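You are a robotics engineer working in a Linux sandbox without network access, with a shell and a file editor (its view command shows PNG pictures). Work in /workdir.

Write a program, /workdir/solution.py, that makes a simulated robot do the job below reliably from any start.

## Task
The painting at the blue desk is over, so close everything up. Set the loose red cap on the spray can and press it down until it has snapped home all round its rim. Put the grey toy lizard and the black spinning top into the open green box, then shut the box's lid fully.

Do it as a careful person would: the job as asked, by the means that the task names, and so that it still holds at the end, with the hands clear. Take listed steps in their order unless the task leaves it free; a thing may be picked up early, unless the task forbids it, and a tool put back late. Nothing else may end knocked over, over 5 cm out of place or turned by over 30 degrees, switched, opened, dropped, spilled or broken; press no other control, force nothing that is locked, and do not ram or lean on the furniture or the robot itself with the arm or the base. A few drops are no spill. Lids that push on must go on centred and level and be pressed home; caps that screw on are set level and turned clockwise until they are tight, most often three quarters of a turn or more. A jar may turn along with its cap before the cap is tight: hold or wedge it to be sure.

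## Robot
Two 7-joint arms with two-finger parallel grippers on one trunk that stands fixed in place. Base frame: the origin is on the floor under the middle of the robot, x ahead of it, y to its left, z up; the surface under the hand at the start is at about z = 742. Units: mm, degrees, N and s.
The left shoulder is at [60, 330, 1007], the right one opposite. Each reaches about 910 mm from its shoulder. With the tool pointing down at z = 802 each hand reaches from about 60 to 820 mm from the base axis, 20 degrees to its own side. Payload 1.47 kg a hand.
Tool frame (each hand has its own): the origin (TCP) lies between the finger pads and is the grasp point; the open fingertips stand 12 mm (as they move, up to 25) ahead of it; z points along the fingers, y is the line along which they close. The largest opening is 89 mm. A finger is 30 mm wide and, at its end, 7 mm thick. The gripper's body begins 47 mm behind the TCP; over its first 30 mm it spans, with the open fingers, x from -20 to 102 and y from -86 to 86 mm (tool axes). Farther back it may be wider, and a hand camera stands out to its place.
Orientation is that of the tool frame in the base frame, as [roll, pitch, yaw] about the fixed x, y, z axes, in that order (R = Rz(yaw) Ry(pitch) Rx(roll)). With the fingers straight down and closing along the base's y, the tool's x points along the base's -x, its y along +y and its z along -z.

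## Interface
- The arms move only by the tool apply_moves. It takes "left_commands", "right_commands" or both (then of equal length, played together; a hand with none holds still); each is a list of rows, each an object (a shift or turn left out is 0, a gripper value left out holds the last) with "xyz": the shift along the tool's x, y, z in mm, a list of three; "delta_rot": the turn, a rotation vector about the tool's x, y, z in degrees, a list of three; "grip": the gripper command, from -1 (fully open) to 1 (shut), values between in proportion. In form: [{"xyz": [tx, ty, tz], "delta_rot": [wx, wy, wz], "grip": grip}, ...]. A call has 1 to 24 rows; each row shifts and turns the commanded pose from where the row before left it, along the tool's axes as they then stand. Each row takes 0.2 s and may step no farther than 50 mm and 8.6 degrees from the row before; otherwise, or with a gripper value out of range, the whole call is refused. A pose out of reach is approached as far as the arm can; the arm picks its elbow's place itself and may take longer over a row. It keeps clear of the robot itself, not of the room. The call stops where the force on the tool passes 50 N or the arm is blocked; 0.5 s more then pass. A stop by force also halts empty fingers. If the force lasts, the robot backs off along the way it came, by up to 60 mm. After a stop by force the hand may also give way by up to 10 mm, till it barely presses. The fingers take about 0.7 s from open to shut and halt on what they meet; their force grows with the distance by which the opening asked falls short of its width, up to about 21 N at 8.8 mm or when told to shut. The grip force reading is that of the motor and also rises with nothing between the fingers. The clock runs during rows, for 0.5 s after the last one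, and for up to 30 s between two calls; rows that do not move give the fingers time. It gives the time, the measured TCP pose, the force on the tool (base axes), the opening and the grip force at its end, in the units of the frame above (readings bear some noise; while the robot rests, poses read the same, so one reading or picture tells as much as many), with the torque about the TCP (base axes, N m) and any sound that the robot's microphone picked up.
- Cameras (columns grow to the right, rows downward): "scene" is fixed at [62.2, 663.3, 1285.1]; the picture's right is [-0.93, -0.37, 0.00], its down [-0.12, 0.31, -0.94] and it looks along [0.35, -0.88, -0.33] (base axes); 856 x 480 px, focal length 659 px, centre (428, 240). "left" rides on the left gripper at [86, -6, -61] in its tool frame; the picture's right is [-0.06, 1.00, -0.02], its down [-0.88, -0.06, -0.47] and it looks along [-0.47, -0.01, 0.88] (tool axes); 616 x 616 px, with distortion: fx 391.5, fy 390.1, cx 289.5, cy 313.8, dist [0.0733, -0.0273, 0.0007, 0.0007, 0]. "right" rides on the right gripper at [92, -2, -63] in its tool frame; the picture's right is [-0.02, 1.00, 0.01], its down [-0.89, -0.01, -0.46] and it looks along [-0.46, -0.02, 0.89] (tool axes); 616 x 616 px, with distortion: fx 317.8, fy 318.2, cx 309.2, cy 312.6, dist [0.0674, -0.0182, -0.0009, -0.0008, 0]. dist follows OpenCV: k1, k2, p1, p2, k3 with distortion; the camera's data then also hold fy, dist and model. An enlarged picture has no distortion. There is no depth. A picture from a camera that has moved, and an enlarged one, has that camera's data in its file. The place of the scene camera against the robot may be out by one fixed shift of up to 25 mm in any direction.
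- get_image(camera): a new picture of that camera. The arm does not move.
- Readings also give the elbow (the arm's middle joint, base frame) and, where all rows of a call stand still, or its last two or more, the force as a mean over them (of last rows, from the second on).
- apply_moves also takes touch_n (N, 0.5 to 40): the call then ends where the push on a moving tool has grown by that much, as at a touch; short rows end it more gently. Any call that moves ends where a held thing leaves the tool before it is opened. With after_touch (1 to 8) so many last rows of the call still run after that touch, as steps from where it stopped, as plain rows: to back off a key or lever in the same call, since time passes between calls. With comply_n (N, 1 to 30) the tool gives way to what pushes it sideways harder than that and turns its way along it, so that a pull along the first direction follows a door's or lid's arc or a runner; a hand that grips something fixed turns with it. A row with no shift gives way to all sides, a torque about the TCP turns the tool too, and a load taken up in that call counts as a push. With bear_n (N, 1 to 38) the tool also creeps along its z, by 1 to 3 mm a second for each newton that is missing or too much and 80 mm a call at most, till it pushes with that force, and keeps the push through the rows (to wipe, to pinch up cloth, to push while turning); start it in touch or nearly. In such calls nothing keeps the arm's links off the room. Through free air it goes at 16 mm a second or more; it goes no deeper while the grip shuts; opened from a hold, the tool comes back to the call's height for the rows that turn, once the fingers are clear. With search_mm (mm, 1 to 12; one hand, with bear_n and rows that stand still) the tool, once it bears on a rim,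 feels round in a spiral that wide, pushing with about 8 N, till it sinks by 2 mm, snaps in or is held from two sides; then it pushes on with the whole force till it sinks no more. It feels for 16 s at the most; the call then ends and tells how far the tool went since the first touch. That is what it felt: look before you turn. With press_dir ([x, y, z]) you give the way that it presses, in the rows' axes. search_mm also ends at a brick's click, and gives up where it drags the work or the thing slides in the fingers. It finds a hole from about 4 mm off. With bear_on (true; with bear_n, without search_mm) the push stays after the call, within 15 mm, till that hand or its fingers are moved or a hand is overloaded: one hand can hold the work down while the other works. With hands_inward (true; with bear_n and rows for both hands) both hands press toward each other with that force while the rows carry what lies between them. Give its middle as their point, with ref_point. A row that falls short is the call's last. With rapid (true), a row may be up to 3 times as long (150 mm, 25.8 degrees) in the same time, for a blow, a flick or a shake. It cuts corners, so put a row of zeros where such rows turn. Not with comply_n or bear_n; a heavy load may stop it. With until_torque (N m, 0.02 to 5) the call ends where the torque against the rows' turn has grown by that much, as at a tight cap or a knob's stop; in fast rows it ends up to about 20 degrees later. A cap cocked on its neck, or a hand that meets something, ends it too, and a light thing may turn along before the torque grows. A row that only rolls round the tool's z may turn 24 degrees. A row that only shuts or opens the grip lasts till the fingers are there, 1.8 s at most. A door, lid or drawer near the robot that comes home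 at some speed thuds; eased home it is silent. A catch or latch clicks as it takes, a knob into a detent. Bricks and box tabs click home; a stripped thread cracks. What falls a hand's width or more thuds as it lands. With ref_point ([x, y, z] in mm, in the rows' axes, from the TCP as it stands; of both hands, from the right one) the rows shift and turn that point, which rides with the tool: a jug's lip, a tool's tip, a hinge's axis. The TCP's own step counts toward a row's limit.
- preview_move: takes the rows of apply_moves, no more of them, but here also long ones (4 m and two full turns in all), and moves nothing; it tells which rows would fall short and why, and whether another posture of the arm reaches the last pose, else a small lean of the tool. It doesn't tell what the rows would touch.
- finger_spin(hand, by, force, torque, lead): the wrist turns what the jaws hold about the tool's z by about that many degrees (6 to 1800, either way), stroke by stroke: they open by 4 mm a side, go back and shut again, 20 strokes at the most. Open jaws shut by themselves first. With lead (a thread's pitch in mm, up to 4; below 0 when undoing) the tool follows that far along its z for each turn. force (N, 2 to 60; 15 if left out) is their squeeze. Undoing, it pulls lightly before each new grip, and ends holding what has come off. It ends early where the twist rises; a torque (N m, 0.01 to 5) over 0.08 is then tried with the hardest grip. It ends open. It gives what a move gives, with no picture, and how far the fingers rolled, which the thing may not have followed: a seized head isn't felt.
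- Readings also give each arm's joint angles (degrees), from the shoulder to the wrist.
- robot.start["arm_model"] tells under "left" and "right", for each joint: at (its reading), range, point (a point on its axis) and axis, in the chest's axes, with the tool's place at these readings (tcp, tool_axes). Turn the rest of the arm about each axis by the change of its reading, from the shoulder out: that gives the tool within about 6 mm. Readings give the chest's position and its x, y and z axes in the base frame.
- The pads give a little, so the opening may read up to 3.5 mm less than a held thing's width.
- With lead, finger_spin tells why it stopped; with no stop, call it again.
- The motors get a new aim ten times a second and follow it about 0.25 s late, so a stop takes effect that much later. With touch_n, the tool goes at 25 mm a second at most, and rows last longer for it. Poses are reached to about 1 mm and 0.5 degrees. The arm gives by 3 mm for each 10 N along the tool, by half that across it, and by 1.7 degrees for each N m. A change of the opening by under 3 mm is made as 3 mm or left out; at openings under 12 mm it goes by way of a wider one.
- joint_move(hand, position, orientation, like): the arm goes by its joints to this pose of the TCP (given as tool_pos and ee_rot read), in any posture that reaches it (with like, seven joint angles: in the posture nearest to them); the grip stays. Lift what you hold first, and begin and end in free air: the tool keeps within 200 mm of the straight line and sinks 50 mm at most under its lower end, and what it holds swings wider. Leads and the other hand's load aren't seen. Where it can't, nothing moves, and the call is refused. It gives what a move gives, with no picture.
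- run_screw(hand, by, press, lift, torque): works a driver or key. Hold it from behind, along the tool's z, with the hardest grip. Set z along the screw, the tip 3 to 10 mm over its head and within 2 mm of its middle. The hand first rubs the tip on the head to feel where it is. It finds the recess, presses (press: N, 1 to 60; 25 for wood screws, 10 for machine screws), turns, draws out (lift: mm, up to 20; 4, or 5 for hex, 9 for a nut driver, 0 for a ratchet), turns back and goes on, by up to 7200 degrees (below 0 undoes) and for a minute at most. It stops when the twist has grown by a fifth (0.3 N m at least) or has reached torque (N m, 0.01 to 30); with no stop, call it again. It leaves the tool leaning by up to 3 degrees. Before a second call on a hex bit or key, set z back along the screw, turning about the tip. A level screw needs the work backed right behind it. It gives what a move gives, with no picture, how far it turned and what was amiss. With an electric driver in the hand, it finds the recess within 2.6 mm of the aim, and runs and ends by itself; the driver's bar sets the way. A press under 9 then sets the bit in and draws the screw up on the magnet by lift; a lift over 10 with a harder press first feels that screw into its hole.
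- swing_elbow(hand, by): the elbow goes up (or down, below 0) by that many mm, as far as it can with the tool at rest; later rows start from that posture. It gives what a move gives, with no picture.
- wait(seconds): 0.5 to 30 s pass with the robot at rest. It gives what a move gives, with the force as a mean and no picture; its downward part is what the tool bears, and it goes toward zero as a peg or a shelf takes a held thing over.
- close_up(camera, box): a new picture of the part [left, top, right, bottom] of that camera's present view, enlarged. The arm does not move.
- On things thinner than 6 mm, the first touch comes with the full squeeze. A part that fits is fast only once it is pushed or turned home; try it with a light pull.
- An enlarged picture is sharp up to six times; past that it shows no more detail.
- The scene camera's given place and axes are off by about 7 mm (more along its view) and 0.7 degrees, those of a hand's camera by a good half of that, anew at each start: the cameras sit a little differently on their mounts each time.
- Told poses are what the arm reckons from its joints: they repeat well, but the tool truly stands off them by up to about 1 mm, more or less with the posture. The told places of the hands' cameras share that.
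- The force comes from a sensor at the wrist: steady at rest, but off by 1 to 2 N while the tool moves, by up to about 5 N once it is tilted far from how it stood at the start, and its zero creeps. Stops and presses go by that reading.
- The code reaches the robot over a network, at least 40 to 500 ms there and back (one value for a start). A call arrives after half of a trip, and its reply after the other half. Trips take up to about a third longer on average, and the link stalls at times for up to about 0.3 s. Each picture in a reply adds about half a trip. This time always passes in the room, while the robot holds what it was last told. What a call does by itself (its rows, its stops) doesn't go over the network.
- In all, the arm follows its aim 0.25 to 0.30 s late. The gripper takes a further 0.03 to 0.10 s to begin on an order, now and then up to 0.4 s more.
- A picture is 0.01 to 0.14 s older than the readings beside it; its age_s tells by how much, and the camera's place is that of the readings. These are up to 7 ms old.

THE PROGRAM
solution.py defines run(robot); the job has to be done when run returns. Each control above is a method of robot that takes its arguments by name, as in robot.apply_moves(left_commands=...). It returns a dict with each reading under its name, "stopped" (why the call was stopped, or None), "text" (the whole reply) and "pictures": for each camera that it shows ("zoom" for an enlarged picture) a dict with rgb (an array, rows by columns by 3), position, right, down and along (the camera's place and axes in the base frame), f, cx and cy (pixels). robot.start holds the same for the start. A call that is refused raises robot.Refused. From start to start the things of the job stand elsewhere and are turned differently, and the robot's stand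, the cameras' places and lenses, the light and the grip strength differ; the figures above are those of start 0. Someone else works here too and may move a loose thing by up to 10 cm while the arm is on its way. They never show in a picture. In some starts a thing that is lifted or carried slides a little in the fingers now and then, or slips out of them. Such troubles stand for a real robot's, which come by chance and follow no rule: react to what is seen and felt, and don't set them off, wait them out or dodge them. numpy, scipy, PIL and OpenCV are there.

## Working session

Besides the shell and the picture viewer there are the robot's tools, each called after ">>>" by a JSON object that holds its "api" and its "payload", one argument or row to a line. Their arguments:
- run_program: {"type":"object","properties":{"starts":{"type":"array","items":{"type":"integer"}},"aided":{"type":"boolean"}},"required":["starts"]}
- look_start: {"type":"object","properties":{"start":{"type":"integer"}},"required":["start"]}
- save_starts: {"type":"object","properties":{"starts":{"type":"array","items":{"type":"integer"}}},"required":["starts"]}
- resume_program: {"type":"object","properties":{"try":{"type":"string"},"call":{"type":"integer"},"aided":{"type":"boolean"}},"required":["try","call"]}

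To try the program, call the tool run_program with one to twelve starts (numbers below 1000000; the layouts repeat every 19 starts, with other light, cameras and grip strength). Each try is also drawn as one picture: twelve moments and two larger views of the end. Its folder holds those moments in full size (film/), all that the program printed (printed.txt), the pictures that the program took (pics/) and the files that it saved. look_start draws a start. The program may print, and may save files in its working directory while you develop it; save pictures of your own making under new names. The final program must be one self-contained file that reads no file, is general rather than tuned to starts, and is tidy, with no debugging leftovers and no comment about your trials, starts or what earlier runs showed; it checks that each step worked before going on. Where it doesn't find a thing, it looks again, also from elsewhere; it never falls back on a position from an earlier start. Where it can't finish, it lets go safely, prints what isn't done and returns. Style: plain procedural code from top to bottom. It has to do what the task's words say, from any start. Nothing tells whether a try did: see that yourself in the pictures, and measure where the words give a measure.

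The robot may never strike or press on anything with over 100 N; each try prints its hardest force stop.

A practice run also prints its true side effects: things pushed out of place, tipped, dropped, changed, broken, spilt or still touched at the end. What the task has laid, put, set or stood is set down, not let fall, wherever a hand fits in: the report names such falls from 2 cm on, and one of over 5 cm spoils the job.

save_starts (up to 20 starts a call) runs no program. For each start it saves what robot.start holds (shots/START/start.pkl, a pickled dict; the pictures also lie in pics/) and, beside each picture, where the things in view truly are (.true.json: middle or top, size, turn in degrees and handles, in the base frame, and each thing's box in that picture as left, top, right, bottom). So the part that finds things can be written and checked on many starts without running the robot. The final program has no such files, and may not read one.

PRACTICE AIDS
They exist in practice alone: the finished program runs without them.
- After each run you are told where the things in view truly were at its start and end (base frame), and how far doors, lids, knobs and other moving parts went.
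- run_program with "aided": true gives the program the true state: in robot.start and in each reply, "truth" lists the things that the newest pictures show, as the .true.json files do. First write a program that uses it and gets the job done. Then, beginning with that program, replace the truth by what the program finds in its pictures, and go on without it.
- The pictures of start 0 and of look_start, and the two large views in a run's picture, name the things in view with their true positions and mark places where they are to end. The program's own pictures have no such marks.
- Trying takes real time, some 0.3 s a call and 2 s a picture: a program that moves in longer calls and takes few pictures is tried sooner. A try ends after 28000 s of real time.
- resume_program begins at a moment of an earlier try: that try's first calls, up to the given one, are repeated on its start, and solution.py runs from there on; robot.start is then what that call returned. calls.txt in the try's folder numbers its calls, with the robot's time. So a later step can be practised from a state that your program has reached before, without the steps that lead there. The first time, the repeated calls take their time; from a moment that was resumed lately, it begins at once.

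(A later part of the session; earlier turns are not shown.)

```bash
cd /workdir; cat src/e_task.py
```

```text
# ---------------------------------------------------------------- the cap

def slant_of(cap, grasp):
    """Where the cap's open end points: at 0 toward the wrist, at 90 toward the camera."""
    x, _, z = axes_of(cap)[:, 2] @ axes_of(grasp)
    return np.degrees(np.arctan2(x, -z))


def cap_grasps(cap):
    """Across its diameter or, upside down, by its wall. A toppled cap's top has to stay free."""
    diameter, axis = cap[6], -axes_of(cap)[:, 2]
    depth, yaws = 5, range(-20, 240, 8)
    if abs(axis[2]) < 0.97:
        depth, yaws = 9, np.clip((bearing(axis) + np.array([38, 218])) % 360 - 38, -25, 308)
    spans = [(0, diameter, 0)]
    if axis[2] < -0.97:
        spans += [(side * (diameter / 2 - 3), 7, 20) for side in (-1, 1)]
    grasps = []
    for (aside, width, dislike), yaw, pitch in product(spans, yaws, range(-30, 31, 10)):
        place = placed(upright(cap[:3], yaw), [-pitch / 6, aside, tip_reach(width) - depth])
        pose = pose_at(place, yaw, pitch)
        if lean_of(cap) < TOPPLED or -75 < slant_of(cap, pose) < 105:
            grasps.append((pose, width, dislike + abs(yaw - 10) / 15 + (pitch - 7) ** 2 / 60))
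    return grasps


def pick_up_cap(job, views, cap):
    """Take the cap and begin to lift it, drawing it out from under what may overhang it."""
    space, bare = space_round(job, cap), [blue_desk(view) for view in views]
    beside_or_beyond = (space[..., 0] > cap[0] - 60) & (space[..., 2] < job.desk + 150)
    danger = 1.4 * nearness(hidden(views, bare, space) & beside_or_beyond, 20)
    grasp, width = clearest(job, cap_grasps(cap), space, danger)
    if job.cap_lifted:
        cap = pick_up(job, 'left', 'cap', cap, views, grasp, width, [2, 2, 2, 3, 3, 0, 1])
    else:
        cap = pick_up(job, 'left', 'cap', cap, views, grasp, width, [2, 2, 2, 0, 0, 0, 2],
                      job.mount['left'])
        job.cap_lifted, job.desk = True, cap[2] - cap[6] * CAP_TOP[2]
        job.can, _ = fit_outline(views, can_outline, at_height(job.can, job.desk),
                                 [3, 3, 1, 0, 0, 0, 1])
    grasp = present(job, 'left')
    away = -2 * AROUND[hidden(views, bare, cap[:3] + 0.8 * cap[6] * AROUND + 105 * UP)].sum(0)
    lifts = [(shifted(grasp, share * away + 60 * UP), width, -15 * share) for share in (0, 0.5, 1)]
    carry(job, 'left', clearest(job, lifts, space)[0])
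    return moved(cap, grasp, present(job, 'left'))


def cap_in_hand(view, cap, grasp):
    """Where a view shows the held cap, which may have slid since it was taken."""
    cap, shares = seek_outline([view], cap_outline, [moved(cap, grasp, view.pose)],
                               lattice([-10] * 3, [10] * 3, 1), [2, 2, 2, 3, 3, 0, 0])
    if shares[0] < 0.35:
        raise Trouble('the cap is not seen in the fingers')
    return cap


def set_cap_on_can(job, hand, cap):
    """Carry the cap level over the can, look at both again, and push it down."""
    grasp = present(job, hand)
    seats = [(moved(grasp, cap, upright(placed(job.can, CAN_SEAT) - 10 * UP, cap[5] + turn)),
              cap[6], abs(turn) / 5) for turn in range(-60, 61, 10) if -25 < grasp[5] + turn < 305]
    seat, _ = clearest(job, seats, space_round(job, job.can))
    job.failed.append(seat)  # till it has worked
    over = shifted(seat, job.can[6] * (CAN_HEIGHT * UP + CAP_TOP - CAN_SEAT) + 24 * UP)
    carry(job, hand, at_height(grasp, over[2]), over)
    view = confirm(job, hand, 'can', job.can)
    job.can, _ = fit_outline([view], can_outline, job.can, [3, 3, 0, 0, 0, 0, 0])
    cap = cap_in_hand(view, cap, grasp)
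    seated = moved(view.pose, cap, upright(placed(job.can, CAN_SEAT), cap[5]))
    carry(job, hand, at_height(seated, over[2]), exact=True)
    if feel(job, hand, shifted(seated, -10 * UP), force=3, step=2.5) > 18:
        raise Trouble('the cap does not go down over the can')
    job.failed.pop()
    press(job, hand, 28, 'snap')
    let_go(job, hand, 14)


def hand_cap_over(job, cap):
    """Turn a fallen cap upright: give it top first to the right hand, which goes to the can."""
    grasp = present(job, 'left')
    slant, place = slant_of(cap, grasp), [380, 20, job.desk + 350]
    offer = pose_at(place, 90, -90 - slant) if slant < 40 else pose_at(place, 270, 90 - slant)
    carry(job, 'left', at_height(grasp, job.desk + 280), offer)
    cap = cap_in_hand(look(job, 'left'), cap, grasp)

    take = pose_at(placed(cap, 0.6 * CAP_TOP), 0, roll=90)
    survey(job, 'right', [pose_at([330, -300, 1030], 30), pose_at([360, -175, 1055], 10, roll=45),
                          shifted(take, [0, -130, 0])])
    grip(job, 'right', cap[6] + PLAY['cap'])
    move(job, 'right', shifted(take, [0, -45, 0]), exact=True)
    if feel(job, 'right', take, force=3, step=3) > 6 or not holds(job, 'left'):
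        raise Trouble('the right hand does not get round the cap')
    held = grip(job, 'right', cap[6] - 12, gently=True)
    let_go(job, 'left', 20)
    job.holder, job.held, job.trail = 'right', held, job.trail[:3]
    move(job, 'left', shifted(offer, [0, 70, 0]), pose_at([330, 380, 1100], 60))
    carry(job, 'right', pose_at(job.can[:3] + 300 * UP, 60))
    tuck_elbow(job, 35)
    return moved(cap, take, present(job, 'right'))


def press_cap_home(job):
    """Press on the cap with shut fingers: in its middle, then round its rim."""
    cap = shifted(job.can, job.can[6] * CAN_SEAT)
    touch = pose_at(placed(cap, CAP_TOP) + tip_reach(0) * UP, 20)
    here = present(job, 'left')
    move(job, 'left', at_height(here, max(here[2], touch[2] + 20)), shifted(touch, 65 * UP))
    confirm(job, 'left', 'cap', cap)
    grip(job, 'left', 0)
    for offset in [np.zeros(3)] + [0.22 * cap[6] * heading(angle) for angle in (20, 110, 200, 290)]:
        above = shifted(touch, offset + 14 * UP)
        move(job, 'left', above)
        if not 3 < feel(job, 'left', shifted(above, -24 * UP), force=3, step=2) < 18:
            raise Trouble('the cap does not sit on the can')
        press(job, 'left', 36, 'snap')
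        move(job, 'left', above)
    move(job, 'left', shifted(touch, 65 * UP))
    grip(job, 'left', FULL_OPENING)
    confirm(job, 'left', 'cap', cap)
    if 'snap' not in job.heard:
        raise Trouble('the cap has not snapped home')


def cap_the_can(job):
    poses = [pose_at([385, 160, 1075], 0), pose_at([455, 140, 1065], 10, -22)]
    poses += [pose_at([385, 90, 1075], yaw) for yaw in (10, 57, 104, 151)]
    toward_can = 0.7 * min(job.can[1] - 90, 40) if job.cap_lifted else 0
    views = survey(job, 'left', [shifted(pose, [0, toward_can, 0]) for pose in poses])
    cap = found('cap', *search_cap(views, job.desk, job.mount['left'], fallen=job.cap_lifted))
    if not job.cap_lifted:
        job.desk = cap[2] - cap[6] * CAP_TOP[2]
    on_can = job.cap_lifted and np.hypot(*(cap - job.can)[:2]) < 40
    if not on_can:
        job.can = found('can', *search_can(views, job.desk, cap[6]))
    if not on_can or lean_of(cap) > 5:
        job.box, _ = search_box(views, job.desk)
        cap = pick_up_cap(job, views, cap)
        if lean_of(cap) < TOPPLED:
            set_cap_on_can(job, 'left', cap)
        else:
            try:
                set_cap_on_can(job, 'right', hand_cap_over(job, cap))
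            finally:
                if lean_of(present(job, 'right')) > 60 and not holds(job, 'right'):
                    move(job, 'right', shifted(present(job, 'right'), [0, -80, 0]))
                back_off(job, 'right')
                park_right_hand(job)
    press_cap_home(job)


# ---------------------------------------------------------------- the toys and the box

def box_pose(job, ahead, left, height, pitch=0, roll=0, turn=27):
    """A pose counted from the middle of the box's foot, ahead toward its hinge."""
    yaw = job.box[5]
    place = job.box[:3] + ahead * heading(yaw) + left * heading(yaw + 90) + height * UP
    return pose_at(place, yaw, pitch, roll, turn)


def find_box(job, all_round=False):
    """Views from all round also put the turn of the camera's mount right."""
    yaws = (149, 106, 63, 20) if all_round else (50,)
    poses = [pose_at([380, -170, 1055], yaw) for yaw in yaws]
    poses += [pose_at([380, -240, 1055], 15), pose_at([450, -220, 1045], 20, -22)]
    views = survey(job, 'right', poses)
    job.box = found('box', *search_box(views, job.desk, job.mount['right'] if all_round else None))
    return views


def look_at_box(job):
    move(job, 'right', box_pose(job, -45, 0, 285, 5), box_pose(job, -10, 0, 280, -15))
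    grip(job, 'right', FULL_OPENING)
    return confirm(job, 'right', 'box', job.box)


def roomiest(job, name, toy, views, shares, grasps):
    """The grasp of a toy that keeps clear of the low things round it and the tall ones beyond."""
    bare = [even_desk(view) | silhouette(view, name, toy) & (share > 0.85 * shares.max())
            for view, share in zip(views, shares)]
    space = space_round(job, toy)
    standing = hidden(views, bare, space).cumprod(2)
    heights = 5 * ndimage.maximum_filter(standing.sum(2), 7) * standing[..., 0]
    low = space[..., 2] - job.desk < np.minimum(heights[..., None], 55) - 1
    tall = standing * (space[..., 0] > toy[0])
    return clearest(job, grasps, space, 5 * nearness(low, 11), 2 * nearness(tall, 0))


def lizard_grasps(lizard, desk):
    """By its flanks, just over its legs; on its back, by the legs' ends; or else end to end."""
    across, height = (22, 4.5) if lean_of(lizard) < 90 else (40, 0)
    spans = [(along, across, height, 0, abs(along)) for along in (0, -12, 12, -24, 24)]
    spans += [(aside, 69, 0, 90, 30 + abs(aside)) for aside in (0, -6, 6, -12, 12)]
    grasps = []
    for shift, width, height, turn, dislike in spans:
        place = lizard[:3] + shift * heading(lizard[5] + turn)
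        place[2] = desk + height + tip_reach(width)
        for yaw in np.arange((lizard[5] + turn + 25) % 180 - 25, 215, 180):
            pose = in_reach('right', pose_at(place, yaw))
            uneven = width * abs(axes_of(pose)[2, 1])  # one fingertip stands higher
            grasps.append((pose, width, dislike + abs(yaw - 90) / 20 + 8 * uneven ** 2))
    return grasps


def pick_up_lizard(job, views):
    lizard, shares = search_lizard(views, *TOY_AREA, job.desk + 4)
    grasps = lizard_grasps(found('lizard', lizard, shares), job.desk)
    grasp, width = roomiest(job, 'lizard', lizard, views, shares, grasps)
    return pick_up(job, 'right', 'lizard', lizard, views, grasp, width, [3, 3, 4, 8, 8, 3, 0.01])


def top_grasps(top):
    """Across its disc, or by its foot if that is uppermost."""
    axis = -axes_of(top)[:, 2]
    width, middle = (22, placed(top, -37 * UP)) if axis[2] < -0.85 else (50, top[:3])
    place = middle + (tip_reach(width) - 11) * UP
    yaws = range(-15, 200, 15) if abs(axis[2]) > 0.85 else [(bearing(axis) - 5) % 180 + 5]
    return [(pose_at(place, yaw, 10), width, abs(yaw - 70) / 10) for yaw in yaws]


def pick_up_top(job, views):
    top, shares = search_top(views, *TOY_AREA, job.desk, fallen=job.attempt > 0)
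    grasps = top_grasps(found('top', top, shares, 0.53))
    grasp, width = roomiest(job, 'top', top, views, shares, grasps)
    top = pick_up(job, 'right', 'top', top, views, grasp, width, [3, 3, 3, 2, 2, 0, 0.01])
    return np.r_[placed(top, -12 * UP), top[3:]]


def put_in_box(job, toy, side):
    """Carry a toy low to the box, slip it in under the open lid, and set it down on that side."""
    grasp = present(job, 'right')
    behind, hang = (grasp - toy[:6])[:3] @ heading(grasp[5]), grasp[2] - job.desk
    if grasp[0] > job.box[0] + 90:
        free = np.r_[job.box[:2] + [20, -190], grasp[2]]  # on the bare desk to the box's right
        carry(job, 'right', at_height(grasp, job.desk + 100),
              pose_at([grasp[0] - 75, free[1], job.desk + 100], 75, 10),
              pose_at(free + 35 * UP, 40, 10))
        job.trail[:-1] = [moved(grasp, upright(grasp[:3], grasp[5]), upright(free, 40))]
        if job.held > 60:
            raise Trouble('so wide a grip does not fit into the box: the toy has to be taken anew')
    else:
        carry(job, 'right', at_height(grasp, job.desk + 180))
    way_in = [(-36, -150, hang + 118, 8), (-34, 7 * side, hang + 118, 15),
              (-11, 7 * side, 120, 22), (-1, 15 * side, max(hang - 5, 41), 13.5)]
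    beside, before, entry, inside = (
        box_pose(job, ahead + 0.4 * behind, left, height, pitch + 0.2 * behind, 8.5 * side)
        for ahead, left, height, pitch in way_in)
    carry(job, 'right', beside)
    tuck_elbow(job, 65)
    carry(job, 'right', before)
    confirm(job, 'right', 'box', job.box)
    try:
        feel(job, 'right', entry, inside)
        if present(job, 'right')[2] - hang > job.desk + 32:
            raise Trouble('the way into the box is blocked')
        let_go(job, 'right', 7)
    finally:
        move(job, 'right', entry, before, step=15)


def stow(job, pick_up_toy, side):
    views = find_box(job)
    covered = floor_covered(look_at_box(job), job.box)
    if job.attempt == 0 or covered < job.covered + 2:
        move(job, 'right', box_pose(job, -30, -100, 285))
        tuck_elbow(job)
        far, right = job.box[0] + 265, min(job.box[1] - 150, -340)
        views += survey(job, 'right', [
            pose_at([340, -335, 1000], 45, -20), pose_at([400, right - 5, 995], 15, -15),
            pose_at([far - 160, right, 995], 5, 8), pose_at([far - 30, -350, 995], 20, -15),
            pose_at([far, -335, 1010], 85, -22), pose_at([far, -360, 980], 125, -18)])
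        put_in_box(job, pick_up_toy(job, views), side)
        covered = floor_covered(look_at_box(job), job.box)
        if covered < job.covered + 2:
            raise Trouble('the toy is not seen in the box')
    job.covered = covered


def shut_lid(job):
    """Draw the lid down with shut fingers, round its hinge, and press its front till it clicks."""
    find_box(job)
    scale = job.box[6]
    arc = [box_pose(job, 50 * scale + 17 - radius * np.cos(np.radians(angle)), 0,
                    122 * scale + 24 + radius * np.sin(np.radians(angle)))
           for angle, radius in zip(range(100, -1, -10), [92] * 9 + [100] * 2)]
    move(job, 'right', at_height(arc[0], job.desk + 295))
    grip(job, 'right', 0)
    if feel(job, 'right', arc[0]) > 15:
        raise Trouble('the fingers do not get behind the lid')
    above = box_pose(job, -40 * scale, 0, 140 * scale)
    move(job, 'right', *arc[1:], above, step=10)
    if not 5 < feel(job, 'right', shifted(above, -40 * UP), force=3, step=2) < 30:
        raise Trouble('the lid does not lie on the box')
    press(job, 'right', 36, 'click')
    move(job, 'right', above)
    view = look_at_box(job)
    opening = placed(job.box, lattice([-30, -50, 100], [20, 50, 100], 5))
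    if 'click' not in job.heard or seen_in(view, coloured(view, GREEN), opening).mean() > 0.5:
        raise Trouble('the lid has not clicked shut')


# ---------------------------------------------------------------- the job

def get_ready(job):
    unwind(job, 'right')
    unwind(job, 'left')
    park_right_hand(job)


def park_right_hand(job):
    for pose in (pose_at([310, -260, 1060], 20), pose_at([330, -400, 955], 40)):
        tuck_elbow(job, 50)
        move(job, 'right', pose)
    tuck_elbow(job, 45)


def change_hands(job):
    move(job, 'left', at_height(present(job, 'left'), 1080), pose_at([330, 300, 1080], 30))
    move(job, 'right', pose_at([330, -280, 1045], 80))
    tuck_elbow(job, 65)
    find_box(job, all_round=True)


def went_well(job, step, *arguments):
    try:
        step(job, *arguments)
    except (Trouble, job.robot.Refused) as trouble:
        print(f'{step.__name__}: {trouble}')
        return False
    return True


def persist(job, hand, step, *arguments):
    """Attempt a step till it has worked, backing off after each trouble."""
    for attempt in range(ATTEMPTS):
        job.attempt = attempt
        if went_well(job, step, *arguments):
            return True
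        if not (went_well(job, back_off, hand) or went_well(job, back_off, hand)):
            break
    return False


def run(robot):
    job = SimpleNamespace(robot=robot, read=dict(robot.start), heard='', attempt=0,
                          mount={'left': np.zeros(6), 'right': np.zeros(6)},
                          desk=ROUGH_DESK, can=None, box=None, covered=0.0,
                          cap_lifted=False, holder=None, held=0.0, trail=[], failed=[])
    steps = [('parking the right hand', 'right', get_ready),
             ('capping the spray can', 'left', cap_the_can),
             ('finding the box', 'right', change_hands),
             ('putting the grey lizard into the box', 'right', stow, pick_up_lizard, 1),
             ('putting the spinning top into the box', 'right', stow, pick_up_top, -1),
             ('shutting the box', 'right', shut_lid)]
    for number, (_, *step) in enumerate(steps):
        if not persist(job, *step):
            print('Not done:', '; '.join(name for name, *_ in steps[number:]))
            return
    print('Done: the can is capped, both toys are in the box, and its lid is shut.')
```

```bash
cd /workdir; cat src/d_hands.py; cat src/z_dbg.py
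```

```text
# ---------------------------------------------------------------- looking and handling

def look(job, hand):
    """A view from a hand's camera, once the arm has settled."""
    note(job, job.robot.wait(seconds=0.7))
    picture = job.robot.get_image(camera=hand)['pictures'][hand]
    return view_of(picture, present(job, hand), job.mount[hand])


def survey(job, hand, poses):
    """Views from these poses, or from beside them in a later attempt, with open fingers."""
    aside = np.sin(-2 * job.attempt) * np.array([35, 0, 0, 0, 0, -12])
    views = []
    for pose in poses:
        travel(job, hand, pose + aside)
        if not views:
            grip(job, hand, FULL_OPENING)
        views.append(look(job, hand))
        if hand == 'right':
            tuck_elbow(job)
    if not job.mount[hand].any():
        job.mount[hand] = find_mount(views)
    return [remount(view, job.mount[hand]) for view in views]


def found(name, thing, shares, least=0.45):
    """Accept what a search gives only if two views agree with it."""
    if np.sort(shares)[-2] < least:
        raise Trouble(f'the {name} is not found')
    return thing


def confirm(job, hand, name, thing):
    """A new view, which has to show the thing where it is thought to be."""
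    view = look(job, hand)
    _, shares = fit_outline([view], OUTLINES[name], thing, [2, 2, 1, 0, 0, 1, 0], tries=8)
    if shares[0] < 0.3:
        raise Trouble(f'the {name} is not where it should be')
    return view


def aloft(job, pose):
    """The pose lifted clear of the things, but under the ceiling that slopes down on the right."""
    clear = np.clip(1245 + 0.72 * pose[1], job.desk + 140, job.desk + 290)
    return at_height(pose, max(pose[2], clear))


def travel(job, hand, pose):
    """Go to a pose, staying aloft all the way."""
    way = np.linspace(present(job, hand), pose, 4)[1:]
    move(job, hand, *(aloft(job, passed) for passed in way))


def hand_points(opening):
    """Points along the outer edges of a hand and its camera, in the tool's frame."""
    tip, half = tip_reach(opening), opening / 2
    side, camera = (np.linspace(corners[:-1], corners[1:], 6).reshape(-1, 3) for corners in (
        [(16, half + 8, tip), (16, half + 15, tip - 40), (8, 58.5 + 0.65 * half, tip - 78),
         (21, 52, -52), (32, 50, -140), (36, 36, -250),
         (56, 18, -130), (56, 18, -90), (21, 18, -49)],
        [(72, 20, -66), (110, 20, -58), (110, 20, -95), (56, 18, -130)]))
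    points = np.r_[side, side * [-1, 1, 1], camera, [(0, half + 8, tip)]]
    return np.r_[points, points * [1, -1, 1]]


def in_can_or_box(job, points):
    x, y, z = np.moveaxis(relative(job.can, points), -1, 0)
    can = (np.hypot(x, y) < np.minimum(0.5, 2.85 - z)) & (z < CAN_HEIGHT)
    x, y, z = np.moveaxis(relative(job.box, points), -1, 0)
    return can | (np.abs(x) < 57) & (np.abs(y) < 80) & (z < np.where(x < 28, 101 + 0.63 * x, 240))


def space_round(job, thing):
    """A block of points, 5 mm apart, that stands on the desk."""
    steps = lattice([-200, -200, 0], [200, 200, 300], 5).reshape(81, 81, -1, 3)
    return steps + np.r_[thing[:2], job.desk]


def nearness(filled, margin):
    """By how much each point of a space is nearer than margin to what is filled, or under that."""
    block = np.flip(np.cumsum(np.flip(filled), 2)) > 0
    block[0, 0, 0] = True  # distances need something to count from
    room = 5 * (ndimage.distance_transform_edt(~block) - ndimage.distance_transform_edt(block))
    return np.maximum(margin - room, 0)


def clearest(job, grasps, space, *dangers):
    """Of grasps (pose, width, dislike), one that has not failed and that keeps the hand away
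    from the can, the box and the other dangers in that space."""
    dangers += (8 * nearness(in_can_or_box(job, space), 12),)

    def cost(grasp):
        pose, width, dislike = grasp
        cells = (pose[:3] + hand_points(width + 12) @ axes_of(pose).T - space[0, 0, 0]).T / 5
        near = sum(np.linalg.norm(ndimage.map_coordinates(danger, cells, order=1))
                   for danger in dangers)
        failed = sum(np.exp(-np.sum(((pose - other) / [8, 8, 8, 12, 12, 25]) ** 2))
                     for other in job.failed)
        return dislike + near + 100 * failed

    return min(grasps, key=cost)[:2]


def pick_up(job, hand, name, thing, views, grasp, width, spread, mount=None):
    """Come down round a thing, looking again on the way, and take hold of it.
    Give the thing as the close views show it."""
    job.failed.append(grasp)  # till it has worked
    opening = max(width + PLAY[name], 25)
    grip(job, hand, opening)
    travel(job, hand, aloft(job, shifted(grasp, [-35, 0, 0])))
    if hand == 'right':
        tuck_elbow(job)
    feel(job, hand, aloft(job, grasp), step=8)
    for height in (105, 45):
        if feel(job, hand, shifted(grasp, height * UP), step=8) > 6:
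            raise Trouble(f'the way down to the {name} is blocked')
        views = views + [confirm(job, hand, name, thing)]
        grasp_on_thing = relative(thing, grasp[:3])
        thing, _ = fit_outline(views, OUTLINES[name], thing, spread, mount, tries=12)
        grasp = np.r_[placed(thing, grasp_on_thing), grasp[3:]]
    move(job, hand, at_height(grasp, present(job, hand)[2] + 1), exact=True)

    beyond = 5 if name == 'lizard' else 0  # it is so flat that the fingers feel for the desk
    if feel(job, hand, shifted(grasp, -beyond * UP), force=3, step=3) > beyond + 4.5:
        raise Trouble(f'the fingers do not get round the {name}')
    confirm(job, hand, name, thing)

    job.held = grip(job, hand, width - 12, gently=True)
    if abs(job.held - width) > 4.5:
        grip(job, hand, opening, gently=True)
        raise Trouble(f'the fingers have missed the {name}')
    job.failed.pop()
    job.holder, job.trail = hand, [present(job, hand)]
    return thing


def carry(job, hand, *poses, exact=False):
    """Move calmly with a thing in the hand, and remember the way."""
    job.trail += poses
    move(job, hand, *poses, step=20, exact=exact)
    if not holds(job, hand):
        raise Trouble('the hand has lost its hold')


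def holds(job, hand):
    return job.holder == hand and job.read[hand + '_grip_width'] > job.held - 6


def let_go(job, hand, wider):
    job.holder = None
    grip(job, hand, job.held + wider, gently=True)


def back_off(job, hand):
    """Put back what the hand still holds, by the way it came, and lift the hand clear."""
    if holds(job, hand):
        places = (job.trail - present(job, hand))[:, :3]
        far, legs = (np.linalg.norm(ways, axis=1) for ways in (places, np.diff(places, axis=0)))
        passed = np.argmin(far[:-1] + far[1:] - legs)
        move(job, hand, *job.trail[passed:0:-1], shifted(job.trail[0], 30 * UP), step=20)
        feel(job, hand, job.trail[0], force=3)
        let_go(job, hand, 8)
    elif job.holder == hand:
        job.holder = None
    move(job, hand, aloft(job, present(job, hand)), step=20)


import pickle as _pk, traceback as _tb, sys as _sys
np.set_printoptions(precision=1, suppress=True, linewidth=200)
T = {}; META = []; NCALL = [0]; LOG = []
def brief(n):
    t = T.get(n)
    return t and ' '.join(str(int(x)) for x in t['centre']) + ''.join(f' {k[0]}{t[k]:g}' for k in ('tilt', 'yaw', 'now') if k in t)
def _take(r):
    L = r.get('truth') or []
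    for t in L:
        n = t['name']
        if n == 'toy lizard':
            both = [u for u in L if u['name'] == n]
            if len(both) == 2 and 'black' not in T: n = 'grey' if t['centre'][0] == max(u['centre'][0] for u in both) else 'black'
            elif 'black' in T: n = 'black' if np.linalg.norm(np.subtract(t['centre'], T['black']['centre'])) < 10 else 'grey'
            else: continue
        T[n] = t
class _Spy:
    def __init__(s, robot):
        s.r = robot; s.start = {k: v for k, v in robot.start.items() if k != 'truth'}; s.Refused = robot.Refused; _take(robot.start); s.last = {}
    def call(s, name, kw):
        f = _sys._getframe(); chain = {}
        while f: chain[f.f_code.co_name] = f.f_locals; f = f.f_back
        if name == 'apply_moves' and 'carry' in chain:
            thing = 'cap' if 'cap_the_can' in chain else chain['stow']['pick_up_toy'].__name__[8:]
            key = chain['carry']['hand'] + '_commands'; rows = kw[key]; w = chain['carry']['job'].held
            if DROP.get(thing) and (thing != 'cap' or 'set_cap_on_can' in chain and key[0] == 'l'):
                k = DROP[thing][0]; DROP[thing][0] -= len(rows)
                if k < len(rows):
                    DROP[thing].pop(0); rows[k]['grip'] = 1 - 2 * (w + 7) / 88.7
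                    s.r.apply_moves(**{key: rows[:k + 3]}); NCALL[0] += 1
                    r = s.r.apply_moves(**{key: [{}, {}, {}, {'grip': 1 - 2 * (w - 12) / 88.7}]}); r['stopped'] = 'forced: the held thing left the tool'; print('  forced')
                    return r
        return getattr(s.r, name)(**kw)
    def __getattr__(s, name):
        def f(**kw):
            r = s.call(name, kw); NCALL[0] += 1; _take(r); r.pop('truth', None)
            h = kw.get('hand') or kw.get('camera') or ('left' if 'left_commands' in kw else 'right')
            line = f'{NCALL[0]} {name} {h} '
            if h + '_tool_pos' in r and name != 'wait':
                line += f"t{r.get('clock')} {r[h+'_tool_pos']} {r[h+'_ee_rot']} w{r[h+'_grip_width']} F{r[h+'_wrist_force']} q{[int(x) for x in r[h+'_joint angles']]} e{[int(x) for x in r[h+'_elbow']]} {(r['stopped'] or '')[:40]}"
            line += f" {r.get('heard') or ''}"
            for n in ('lid', 'spray can', 'grey', 'black', 'spinning top', 'green parts box', 'green parts box lid', 'nozzle tray', 'black tray', 'relief picture'):
                b = brief(n)
                if b != s.last.get(n): line += f' | {n}: {b}'; s.last[n] = b
            if name != 'wait' or len(line) > 20: LOG.append(line)
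            return r
        return f
_run, _look, _found, _fit, _seek, _feel, _press, _clearest, _covered = run, look, found, fit_outline, seek_outline, feel, press, clearest, floor_covered
OUT = []
def print(*a):
    OUT.append(' '.join(str(x) for x in a)); LOG.append('## ' + OUT[-1])
def _who(k): return _sys._getframe(k + 1).f_code.co_name
def look(job, hand):
    v = _look(job, hand); tag = _who(2) + (':' + _sys._getframe(1).f_locals['name'] if _who(1) == 'confirm' else '')
    META.append(dict(hand=hand, tag=tag, pose=v.pose, width=job.read[hand + '_grip_width'], truth=dict(T), call=NCALL[0], mount=job.mount[hand].copy(), desk=job.desk, box=job.box, can=job.can,
                     thing=_sys._getframe(1).f_locals.get('thing')))
    return v
def found(name, thing, shares, *a):
    print('  found', name, thing, np.int32(shares * 100)); return _found(name, thing, shares, *a)
def fit_outline(views, outline, guess, *a, **k):
    t, q = _fit(views, outline, guess, *a, **k)
    if _who(1) == 'confirm': print('  conf', _who(2), outline.__name__[:-8], (t - guess)[:3], int(q[0] * 100))
    return t, q
def seek_outline(views, outline, guesses, *a, **k):
    t, q = _seek(views, outline, guesses, *a, **k)
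    if _who(1) == 'cap_in_hand': print('  held', (t - guesses[0])[:5], int(q[0] * 100))
    return t, q
def feel(job, hand, *a, **k):
    d = _feel(job, hand, *a, **k)
    if d > 2.5: print('  feel', _who(1), round(d, 1))
    return d
def press(job, hand, *a):
    z = present(job, hand)[2]; n = len(job.heard); _press(job, hand, *a); print('  press', round(z - job.desk, 1), round(present(job, hand)[2] - z, 1), job.heard[n:])
def clearest(*a):
    g = _clearest(*a)
    if len(a[1]) == 3 and _who(1) == 'pick_up_cap' and a[1][0][2] == 0: print('  lift', (g[0] - a[1][0][0])[:2], (a[1][2][0] - a[1][0][0])[:2])
    else: print('  grasp', g[0], round(g[1], 1))
    return g
def floor_covered(*a):
    c = _covered(*a); print('  covered', c); return c
_lg = lizard_grasps
def lizard_grasps(*a): return [g for g in _lg(*a) if not LONG or a[0][0] < 600 or g[1] > 60]
DROP = {}
LONG = False
FORCE = {}; ONLY_CAP = False
_change = change_hands
def change_hands(job):
    if ONLY_CAP: raise StopIteration
    _change(job)
def run(robot):
    rng = np.random.default_rng(int(robot.start['pictures']['left']['rgb'].sum()))
    DROP.update({k: [int(rng.integers(*x)) for x in v] for k, v in FORCE.items()}); LOG.append(str(DROP))
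    try: _run(_Spy(robot))
    except StopIteration: print('Done: cap')
    except Exception: print(_tb.format_exc()[-900:])
    finally:
        open('out.txt', 'w').write('\n'.join(OUT) + '\n'); open('log.txt', 'w').write('\n'.join(LOG) + '\n'); _pk.dump(META, open('meta.pkl', 'wb'))
```

```bash
cd /workdir; cat src/c_camera.py src/c_shapes.py src/c_things.py
```

```text
# ---------------------------------------------------------------- the hand cameras

def view_of(picture, pose, mount):
    """A picture, taken with the hand at pose, with its camera's data and its edges."""
    lens = np.array([[picture['f'], 0, picture['cx']],
                     [0, picture.get('fy', picture['f']), picture['cy']], [0, 0, 1]], float)
    rgb = np.ascontiguousarray(picture['rgb'], np.uint8)
    view = SimpleNamespace(
        rgb=rgb, edges=edges_of(rgb), pose=pose, lens=lens,
        dist=np.array(picture.get('dist', np.zeros(5)), float),
        told_place=np.array(picture['position'], float),
        told_axes=np.column_stack([picture[name] for name in ('right', 'down', 'along')]))
    return remount(view, mount)


def remount(view, mount):
    """Correct a camera's told data by a shift in its own axes and a turn about the TCP."""
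    turn = cv2.Rodrigues(view.told_axes @ np.radians(mount[3:]))[0]
    tcp = view.pose[:3]
    view.place = tcp + turn @ (view.told_place + view.told_axes @ mount[:3] - tcp)
    view.axes = turn @ view.told_axes
    return view


def project(view, points):
    """The pixels (column, row) at which points are seen."""
    local = (points - view.place) @ view.axes
    depth = np.maximum(local[..., 2], 1.0)
    x, y = local[..., 0] / depth, local[..., 1] / depth
    k1, k2, p1, p2, k3 = view.dist
    rr = np.minimum(x * x + y * y, 2.5)
    bulge = 1 + rr * (k1 + rr * (k2 + rr * k3)) + np.clip(2 * (p1 * y + p2 * x), -0.1, 0.1)
    return np.stack([view.lens[0, 0] * (x * bulge + p2 * rr) + view.lens[0, 2],
                     view.lens[1, 1] * (y * bulge + p1 * rr) + view.lens[1, 2]], -1)


def fit(misses, guess, spread, coarse, tries=1):
    """The values that bring most misses under a pixel, beginning with those under coarse.
    spread tells how far each value is likely to lie from the guess."""
    ways = np.diag(spread)[np.nonzero(spread)]
    shifts = np.random.default_rng(0).normal(0, 0.6, (tries, len(ways)))
    shifts[0] = 0
    for shift, scale in product(shifts, np.r_[np.geomspace(coarse, 1, 9), 1, 1, 1]):
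        values = guess + shift @ ways
        now = misses(values) / scale
        slopes = np.array([misses(values + way / 1e4) / scale - now for way in ways]) * 1e4
        slopes[:, np.any(np.abs(slopes) > 300 / scale, axis=0)] = 0  # lost their edge
        pull = slopes * 4 / (1 + now ** 2) ** 2
        shift -= np.linalg.solve(pull @ slopes.T + np.eye(len(ways)), pull @ now + shift)
    return max(guess + shifts @ ways, key=lambda values: np.exp(-misses(values) ** 2).sum())


def edges_of(rgb):
    """A search tree of the picture's edge points, by place and direction."""
    shade = cv2.GaussianBlur(np.sqrt(np.float32(rgb) + 25), (0, 0), 1.1)
    slope = cv2.Sobel(shade, -1, 1, 0) + 1j * cv2.Sobel(shade, -1, 0, 1)
    slope = np.sqrt((slope ** 2).sum(2))
    steep, across = np.abs(slope), np.exp(1j * np.angle(slope))
    grid, step = np.indices(steep.shape), np.array([across.imag, across.real])
    before, after, far_before, far_after = (
        ndimage.map_coordinates(steep, grid + s * step, order=1, cval=99) for s in (-1, 1, -3, 3))
    crest = (steep > before) & (steep > after)
    crest &= steep - np.minimum(far_before, far_after) > 2.5 * np.percentile(steep, 25)
    chains = ndimage.label(crest, np.ones((3, 3)))[0]
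    crest &= np.bincount(chains.ravel())[chains] > 10
    rows, columns = grid + step * (after - before) / (4 * steep - 2 * (after + before) + 1e-9)
    return cKDTree(edge_keys(columns + 1j * rows, across)[crest])


def edge_keys(pixel, across):
    return np.stack([pixel.real, pixel.imag, 5 * (across ** 2).real, 5 * (across ** 2).imag], -1)


def gaps(view, dashes):
    """Pixels from each dash (a pair of points) to the nearest edge that runs like it."""
    ends = project(view, dashes) @ [1, 1j]
    middle, across = ends.mean(-1), 1j * np.exp(1j * np.angle(ends[..., 1] - ends[..., 0]))
    far, which = view.edges.query(edge_keys(middle, across), distance_upper_bound=6)
    nearest = view.edges.data[which % view.edges.n, :2] @ [1, 1j]
    return np.where(far < 6, ((nearest - middle) / across).real, 99)


def dashed(start, end, count):
    line = np.linspace(start, end, count + 1)
    return np.stack([line[:-1], line[1:]], 1)


def likeness(view, dashes, blur):
    """The share of an outline's dashes that lie on edges, give or take blur pixels."""
    return np.exp(-(gaps(view, dashes) / blur) ** 2).mean(-1)


def lattice(low, high, step):
    """Points that fill the block between two corners."""
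    lines = [np.arange(a, b + 1e-6, apart) for a, b, apart in np.broadcast(low, high, step)]
    return np.stack(np.meshgrid(*lines, indexing='ij'), -1).reshape(-1, len(low))


def find_mount(views):
    """Where a camera truly sits, from where it sees the pads of its wide open fingers."""
    y = FULL_OPENING / 2
    pad = np.r_[dashed((-15, y, 8), (-15, y, -22), 6), dashed((14.3, y, 8), (14.3, y, -22), 6),
                dashed((-11, y, 12), (11, y, 12), 6), dashed((-11, y, -25.2), (11, y, -25.2), 4),
                dashed((15, y + 7.2, 10), (15, y + 7.2, 3), 3)]
    pads = [(v, v.pose[:3] + np.r_[pad, pad * [1, -1, 1]] @ axes_of(v.pose).T) for v in views]

    def misses(mount):
        return np.concatenate([gaps(remount(view, mount), dashes) for view, dashes in pads])

    shifts = lattice([-14, -14, -18], [14, 14, 18], 1) * [1, 1, 1.5]
    score = sum(likeness(view, dashes - (shifts @ view.told_axes.T)[:, None, None], 3)
                for view, dashes in pads[::2])
    mounts = [fit(misses, np.r_[shift, 0, 0, 0], [3, 3, 3, 0.2, 0.2, 0.2], 3)
              for shift in shifts[np.argsort(-score)[:8]]]
    mount = max(mounts, key=lambda m: np.mean(np.abs(misses(m)) < 1))
    if np.mean(np.abs(misses(mount)) < 1) < 0.3:
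        raise Trouble('a hand camera does not show its fingers')
    return mount


# ---------------------------------------------------------------- fitting shapes to pictures
# A thing is [x, y, z, lean_x, lean_y, yaw, scale]: how a model of it stands in the room.

def upright(place, yaw=0.0, scale=1.0):
    return np.r_[place, 0, 0, yaw, scale]


def placed(thing, points):
    return thing[:3] + thing[6] * np.dot(points, FINGERS_DOWN @ axes_of(thing).T)


def relative(thing, points):
    return (points - thing[:3]) @ axes_of(thing) @ FINGERS_DOWN / thing[6]


def ring(radius, height, angles=range(0, 360, 20)):
    return radius * np.array([[heading(a - 1), heading(a + 1)] for a in angles]) + height * UP


def fit_outline(views, outline, guess, spread, mount=None, tries=4):
    """Fit a thing to the views' edges; give it and the share of it that each view shows.
    outline(eye) gives the model's dashes as seen from there. Given the camera's mount,
    the turn of that is put right along with the thing."""
    dashes = [outline(relative(guess, view.place)) for view in views]

    def misses(values):
        if mount is not None:
            mount[3:] = values[7:]
            for view in views:
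                remount(view, mount)
        return [gaps(view, placed(values[:7], shown)) for view, shown in zip(views, dashes)]

    if mount is not None:
        guess, spread = np.r_[guess, mount[3:]], np.r_[spread, 0.3, 0.3, 0.2]
    values = fit(lambda v: np.concatenate(misses(v)), guess, spread, 4, tries)
    return values[:7], np.array([np.mean(np.abs(miss) < 1.5) for miss in misses(values)])


def seek_outline(views, outline, guesses, shifts, spread, mount=None):
    """Try each guess at each shift, fit the likeliest, and give the best fit."""
    score = np.array([sum(likeness(view, shifts[:, None, None] + placed(
        guess, outline(relative(guess, view.place))[::2]), 3) for view in views)
        for guess in guesses])
    fits = []
    for _ in range(5):
        guess, shift = np.unravel_index(score.argmax(), score.shape)
        fits.append(fit_outline(views, outline, shifted(guesses[guess], shifts[shift]), spread,
                                tries=1))
        score[guess, np.linalg.norm(shifts - shifts[shift], axis=1) < 7] = 0
    best, _ = max(fits, key=lambda found: found[1].sum())
    return fit_outline(views, outline, best, spread, mount, 8)


def seen_in(view, image, points):
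    """What an image of the view holds at these points; zero beyond its borders."""
    pixels = np.moveaxis(project(view, points)[..., ::-1], -1, 0)
    return ndimage.map_coordinates(np.float32(image), pixels, order=0)


def coloured(view, channel):
    """Where red or green clearly outweighs the other two colours."""
    rgb = cv2.GaussianBlur(np.float32(view.rgb), (0, 0), 1)
    return 0.83 * rgb[..., channel] - 12 > np.delete(rgb, channel, 2).max(2)


def most_coloured(views, channel, places, body):
    """The one of these places round which the points of body show the colour most."""
    score = sum(seen_in(view, coloured(view, channel), places[:, None] + body).mean(1)
                for view in views)
    near = np.linalg.norm(places - places[score.argmax()], axis=1) < 40
    return places[near & (score >= 0.95 * score.max())].mean(0)


# ---------------------------------------------------------------- finding the things
# The models of the cap and the can are in units of their diameter, the others in mm.

CAP_TOP = 0.39 * UP  # from its middle
CAN_HEIGHT = 2.7
CAN_SEAT = 2.62 * UP  # from the can's foot to the middle of its cap
AROUND = np.array([heading(angle) for angle in range(0, 360, 10)])
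CAP = np.concatenate([radius * AROUND + height * UP for radius, height in (
    (0.495, 0), (0.487, 0.69), (0.481, 0.72), (0.464, 0.746), (0.438, 0.764), (0.407, 0.77),
    (0.2, 0.78))]) - CAP_TOP
BEADS = np.array([(25.6, -0.5, -2.2, 7.8), (13.6, -3.9, 0.2, 7.9), (3.3, -3.5, -1, 7.3),
                  (-7.1, 0.7, -1.5, 6.2), (-17.7, 3.9, -2.8, 5.8), (-28.8, 3, -3.6, 5.2)])
LEGS = (14.9, -7.1)


def cap_outline(eye):
    rays = CAP - eye
    ahead, *sideways = np.linalg.svd(rays.mean(0)[None])[2]
    flat = rays @ np.transpose(sideways) / (rays @ ahead)[:, None] * np.linalg.norm(eye)
    hull = cv2.convexHull(np.float32(flat), returnPoints=False)[:, 0]
    return np.concatenate([dashed(CAP[a], CAP[b], int(12 * np.linalg.norm(flat[a] - flat[b]) + 0.7))
                           for a, b in zip(hull, np.roll(hull, 1))])


def lizard_outline(eye):
    """The lizard is a row of beads with two rods for legs; its x points to the head."""
    sideways = np.linalg.svd([eye])[2][1:]
    flank = 2.6 * unit(np.cross(eye, [0, 1, 0]))
    circle = ring(1, 0, range(0, 360, 24))[..., :2] @ sideways
    dashes = np.concatenate(
        [centre + radius * circle for *centre, radius in BEADS]
        + [dashed((x, -19, -2), (x, 19, -2), 12) + side * flank for x in LEGS for side in (-1, 1)])
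    apart = np.linalg.norm((dashes[:, :1] - BEADS[:, :3]) @ sideways.T, axis=2)
    return dashes[np.all(apart > BEADS[:, 3] - 0.1, axis=1)]


def can_outline(eye):
    facing = bearing(eye)
    half = np.degrees(np.arccos(min(0.49 / np.hypot(*eye[:2]), 1)))
    dashes = [ring(*at) for at in ((0.475, 2.225), (0.383, 2.355), (0.243, 2.49), (0.125, 2.66))]
    if half > 45:
        front = facing + np.linspace(-half, half, 8)
        dashes += [ring(0.49, height, front) for height in (0.05, 1.98)]
        dashes += [dashed(0.2 * UP, 2 * UP, 12) + 0.49 * heading(side) for side in front[[0, -1]]]
    return np.concatenate(dashes)


def box_outline(eye):
    """The box's x points to its hinge. Its rim slopes down toward the front."""
    outer, inner = (
        np.array([(front, -side, low), (28, -side, 118), (back, -side, 118), (back, side, 118),
                  (28, side, 118), (front, side, low), (front, -side, low)])
        for front, back, side, low in ((-56.2, 51.2, 78.7, 65), (-53.6, 48.7, 75.1, 66.6)))
    dashes = [dashed(rim[k], rim[k + 1], count)
              for rim in (outer, inner) for k, count in enumerate((8, 2, 8, 2, 8, 8))]
    for ends, faces_eye in (([0, 2], eye[1] < -85), ([2, 3], eye[0] > 60),
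                            ([3, 5], eye[1] > 85), ([5, 6], eye[0] < -60)):
        if faces_eye:
            tops, feet = outer[ends], outer[ends] * [1, 1, 0]
            dashes += [dashed(*feet, 10), dashed(tops[0], feet[0], 4), dashed(tops[1], feet[1], 4)]
    return np.concatenate(dashes)


def top_outline(eye):
    """The top is a disc round the origin, with a stem and a small foot below it."""
    facing, side = bearing(eye), 1 if eye[2] > 0 else -1
    under = np.concatenate([ring(11, -39.5, range(0, 360, 45))] + [
        dashed(-10 * UP, -34 * UP, 4) + 4.6 * heading(facing + turn) for turn in (-90, 90)])
    crossing = under[:, 0] + (eye - under[:, 0]) * under[:, 0, 2:] / (under[:, 0, 2:] - eye[2])
    shown = (np.linalg.norm(crossing, axis=1) > 27) | (side < 0)
    return np.r_[ring(24.3, 3.2 * side, range(0, 360, 10)),
                 ring(24.3, -3.2 * side, facing + np.linspace(-75, 75, 12)), under[shown]]


def search_cap(views, desk, mount, fallen):
    """It stands on its rim; once fallen, it may also lie any way up, or hang on the can."""
    low, high = CAN_AREA
    places = lattice([*low, desk + 25], [*high, desk + 170], [8, 8, 145])
    place = most_coloured(views, RED, places, 45 * CAP[::7])
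    guesses = [upright(place, 0, diameter) for diameter in (60, 64, 68, 72)]
    if fallen:
        guesses += [np.r_[place, lean * heading(angle)[:2], 0, 65] for lean, apart
                    in ((18, 60), (36, 30), (90, 15)) for angle in range(0, 360, apart)]
    shifts = lattice([-15, -15, -18], [15, 15, 18], 3)
    cap, shares = seek_outline(views, cap_outline, guesses, shifts,
                               [3, 3, 4, 6 * fallen, 6 * fallen, 0, 3], None if fallen else mount)
    face = placed(cap, np.r_[0.2 * AROUND, 0.35 * AROUND] + CAP_TOP)
    reds = [seen_in(view, cv2.GaussianBlur(view.rgb[..., RED], (0, 0), 1), face) for view in views]
    uneven = np.std(reds, 1) / (np.mean(reds, 1) + 1)
    if lean_of(cap) < 25 and np.median(uneven[np.argsort(shares)[-3:]]) > 0.12:
        cap[3:5] = 180, 0  # that is not its even top but its shaded hollow
        cap, shares = fit_outline(views, cap_outline, cap, [3, 3, 4, 0, 0, 0, 2])
    red = [seen_in(view, coloured(view, RED), placed(cap, 0.7 * CAP)).mean() for view in views]
    return cap, shares * red


def search_can(views, desk, diameter):
    """The red band under the can's dome narrows the search."""
    places = lattice(*np.c_[CAN_AREA, [desk, desk]], 3)
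    score = 0
    for view in views:
        band = places + diameter * (0.5 * unit((view.place - places) * [1, 1, 0]) + 2.1 * UP)
        score = score + seen_in(view, ndimage.maximum_filter(coloured(view, RED), 21), band)
    guesses = [upright(places.mean(0) + rise * UP, 0, diameter) for rise in (-5, 0, 5)]
    shifts = places[score >= score.max() / 3] - places.mean(0)
    return seek_outline(views, can_outline, guesses, shifts, [4, 4, 4, 0, 0, 0, 1])


def search_box(views, desk, mount=None):
    places = lattice([230, -400, desk], [600, 100, desk], 10)
    place = most_coloured(views, GREEN, places, lattice([-45, -75, 10], [45, 75, 70], 30))
    guesses = [upright(place, yaw, 1.01) for yaw in range(-30, 31, 4)]
    shifts = lattice([-36, -36, 0], [36, 36, 0], 3)
    return seek_outline(views, box_outline, guesses, shifts, [4, 4, 1, 0, 0, 3, 0.03], mount)


def search_top(views, low, high, desk, fallen):
    """It stands on its foot; once fallen, it may also lie on its disc or on both its rims."""
    guesses = [upright([0, 0, desk + 44])]
    if fallen:
        guesses += [np.r_[0, 0, desk + 4, 180, 0, 0, 1]]
        guesses += [np.r_[0, 0, desk + 24, 71 * heading(a)[:2], 0, 1] for a in range(0, 360, 15)]
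    return seek_outline(views, top_outline, guesses, lattice([*low, 0], [*high, 0], 4),
                        [4, 4, 3, 6 * fallen, 6 * fallen, 0, 0])


def lizard_stencil(yaw, flip, step):
    """The lizard from above, as plan_of would show it: a row of beads with two pairs of legs."""
    grid = lattice([-48, -48], [48, 48], step)
    along, across = (grid @ np.c_[heading(yaw), flip * heading(yaw + 90)][:2]).T
    beads = [np.hypot(along - x, across - y) - radius for x, y, _, radius in BEADS]
    legs = [np.maximum(np.abs(along - x) - 2.7, np.abs(across) - 19.7) for x in LEGS]
    outside = np.min(beads + legs, 0).reshape(96 // step + 1, -1)
    return np.float32(np.clip(0.5 - outside / 2.5, 0, 1)), np.float32(outside < 7)


def plan_of(view, low, high, height, step):
    """The picture's red light, laid out flat at that height: grey is bright in it, blue is not."""
    points = lattice([*low, height], [*high, height], step)
    points = points.reshape(len(np.unique(points[:, 0])), -1, 3)
    red = cv2.GaussianBlur(np.log(np.float32(view.rgb[..., RED]) + 20), (0, 0), 0.7 * step)
    return cv2.remap(red - red.mean(), np.float32(project(view, points)), None, cv2.INTER_LINEAR)


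def match_lizard(views, low, high, height, step, turns):
    """The place and turn at which the stencil correlates best with the views."""
    plans = [plan_of(view, np.subtract(low, 48), np.add(high, 48), height, step) for view in views]
    best = (-1, None, None)
    for yaw, flip in turns:
        body, near = lizard_stencil(yaw, flip, step)
        near /= near.sum()
        body = (body - body[near > 0].mean()) / body[near > 0].std() * near
        scores = []
        for plan in plans:
            alike, mean, square = (cv2.matchTemplate(*pair, cv2.TM_CCORR)
                                   for pair in ((plan, body), (plan, near), (plan ** 2, near)))
            scores.append(alike / np.sqrt(np.abs(square - mean ** 2) + 0.003))
        total = np.sum(np.maximum(scores, 0) ** 6, 0)
        row, column = np.unravel_index(total.argmax(), total.shape)
        if total.max() > best[0]:
            place = np.r_[np.add(low, step * np.array([row, column])), height]
            lizard = np.r_[place, 90 * (1 - flip) * heading(yaw)[:2], yaw, 1]
            best = total.max(), lizard, np.array(scores)[:, row, column]
    return best[1:]


def search_lizard(views, low, high, height):
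    """It lies on its belly or on its back. The black one is darker than the desk: no match."""
    rough, _ = match_lizard(views, low, high, height, 2, product(range(0, 360, 10), (1, -1)))
    turns = product(rough[5] + np.r_[-10:11:2, 170:191:2], (1, -1))
    return match_lizard(views, rough[:2] - 12, rough[:2] + 12, height, 1, turns)


def past_fingers(view):
    """The part of a picture that the hand's wide open fingers leave free."""
    tips = [(15, 0, 16), (-15, -41, 12), (-15, 41, 12), (0, 0, -35)]
    (_, high), (left, _), (right, _), (_, low) = np.int32(
        project(view, view.pose[:3] + tips @ axes_of(view.pose).T))
    free = np.ones(view.rgb.shape[:2], bool)
    free[high:, :left] = free[high:, right:] = free[low:] = False
    return free


def blue_desk(view):
    """Where a picture shows the desk or the cap, by their colours. Thin dark leads are left out."""
    red, green, blue = cv2.split(np.log(cv2.GaussianBlur(np.float32(view.rgb), (0, 0), 1.5) + 15))
    grey, desk = np.percentile(blue - red, [35, 85])
    bare = (blue - red > 0.65 * grey + 0.35 * desk) & (green - red < 0.45)
    bare &= green > np.median(green[bare]) - 0.7
    bare |= ndimage.maximum_filter(coloured(view, RED), 13)
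    patches = ndimage.label(ndimage.binary_opening(bare & past_fingers(view), np.ones((5, 5))))[0]
    bare = (patches > 0) & (np.bincount(patches.ravel())[patches] > np.sum(patches > 0) / 6)
    light = np.log(cv2.GaussianBlur(np.float32(view.rgb.mean(2)), (0, 0), 0.8) + 10)
    return bare & ~ndimage.maximum_filter(ndimage.black_tophat(light, 11) > 0.24, 6)


def even_desk(view):
    """Where a picture shows the desk, as a wide area without edges, whatever a lamp's tint."""
    shade = cv2.GaussianBlur(np.log(np.float32(view.rgb) + 20), (0, 0), 1.2)
    steep = np.linalg.norm(np.gradient(shade, axis=(0, 1)), axis=(0, 3))
    steep /= np.percentile(steep, 30)
    even = ~ndimage.binary_propagation(steep > 8, mask=steep > 3.2) & past_fingers(view)
    patches, count = ndimage.label(ndimage.minimum_filter(even, 5))
    red, green, blue = (ndimage.mean(part, patches, range(count + 1)) for part in cv2.split(shade))
    sizes = np.bincount(patches[patches > 0]) * (blue > np.maximum(red, green) + 0.1)
    sizes *= green > np.median(shade[..., GREEN]) - 0.2
    return ndimage.maximum_filter((sizes > sizes.max() / 8)[patches], 9)


def silhouette(view, name, thing):
    outline = project(view, placed(thing, OUTLINES[name](relative(thing, view.place))[:, 0]))
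    shape = cv2.fillConvexPoly(np.zeros(view.rgb.shape[:2]), cv2.convexHull(np.int32(outline)), 1)
    return ndimage.maximum_filter(shape, 11) > 0


def hidden(views, bare, points):
    """The points that things may fill, as no view looks through them onto a bare part of it."""
    return np.all([seen_in(view, part, points) == 0 for view, part in zip(views, bare)], 0)


def floor_covered(view, box):
    """The area in square cm over which grey things hide the box's green floor."""
    red, green, blue = cv2.split(cv2.GaussianBlur(np.float32(view.rgb), (0, 0), 1))
    greenness = (green - (red + blue) / 2) / (green + 10)
    floor = seen_in(view, greenness, placed(box, lattice([-48, -70, 6], [44, 70, 6], 1)))
    return np.sum(floor < 0.5 * np.percentile(floor, 70)) / 100


OUTLINES = {'cap': cap_outline, 'can': can_outline, 'box': box_outline,
            'lizard': lizard_outline, 'top': top_outline}
```

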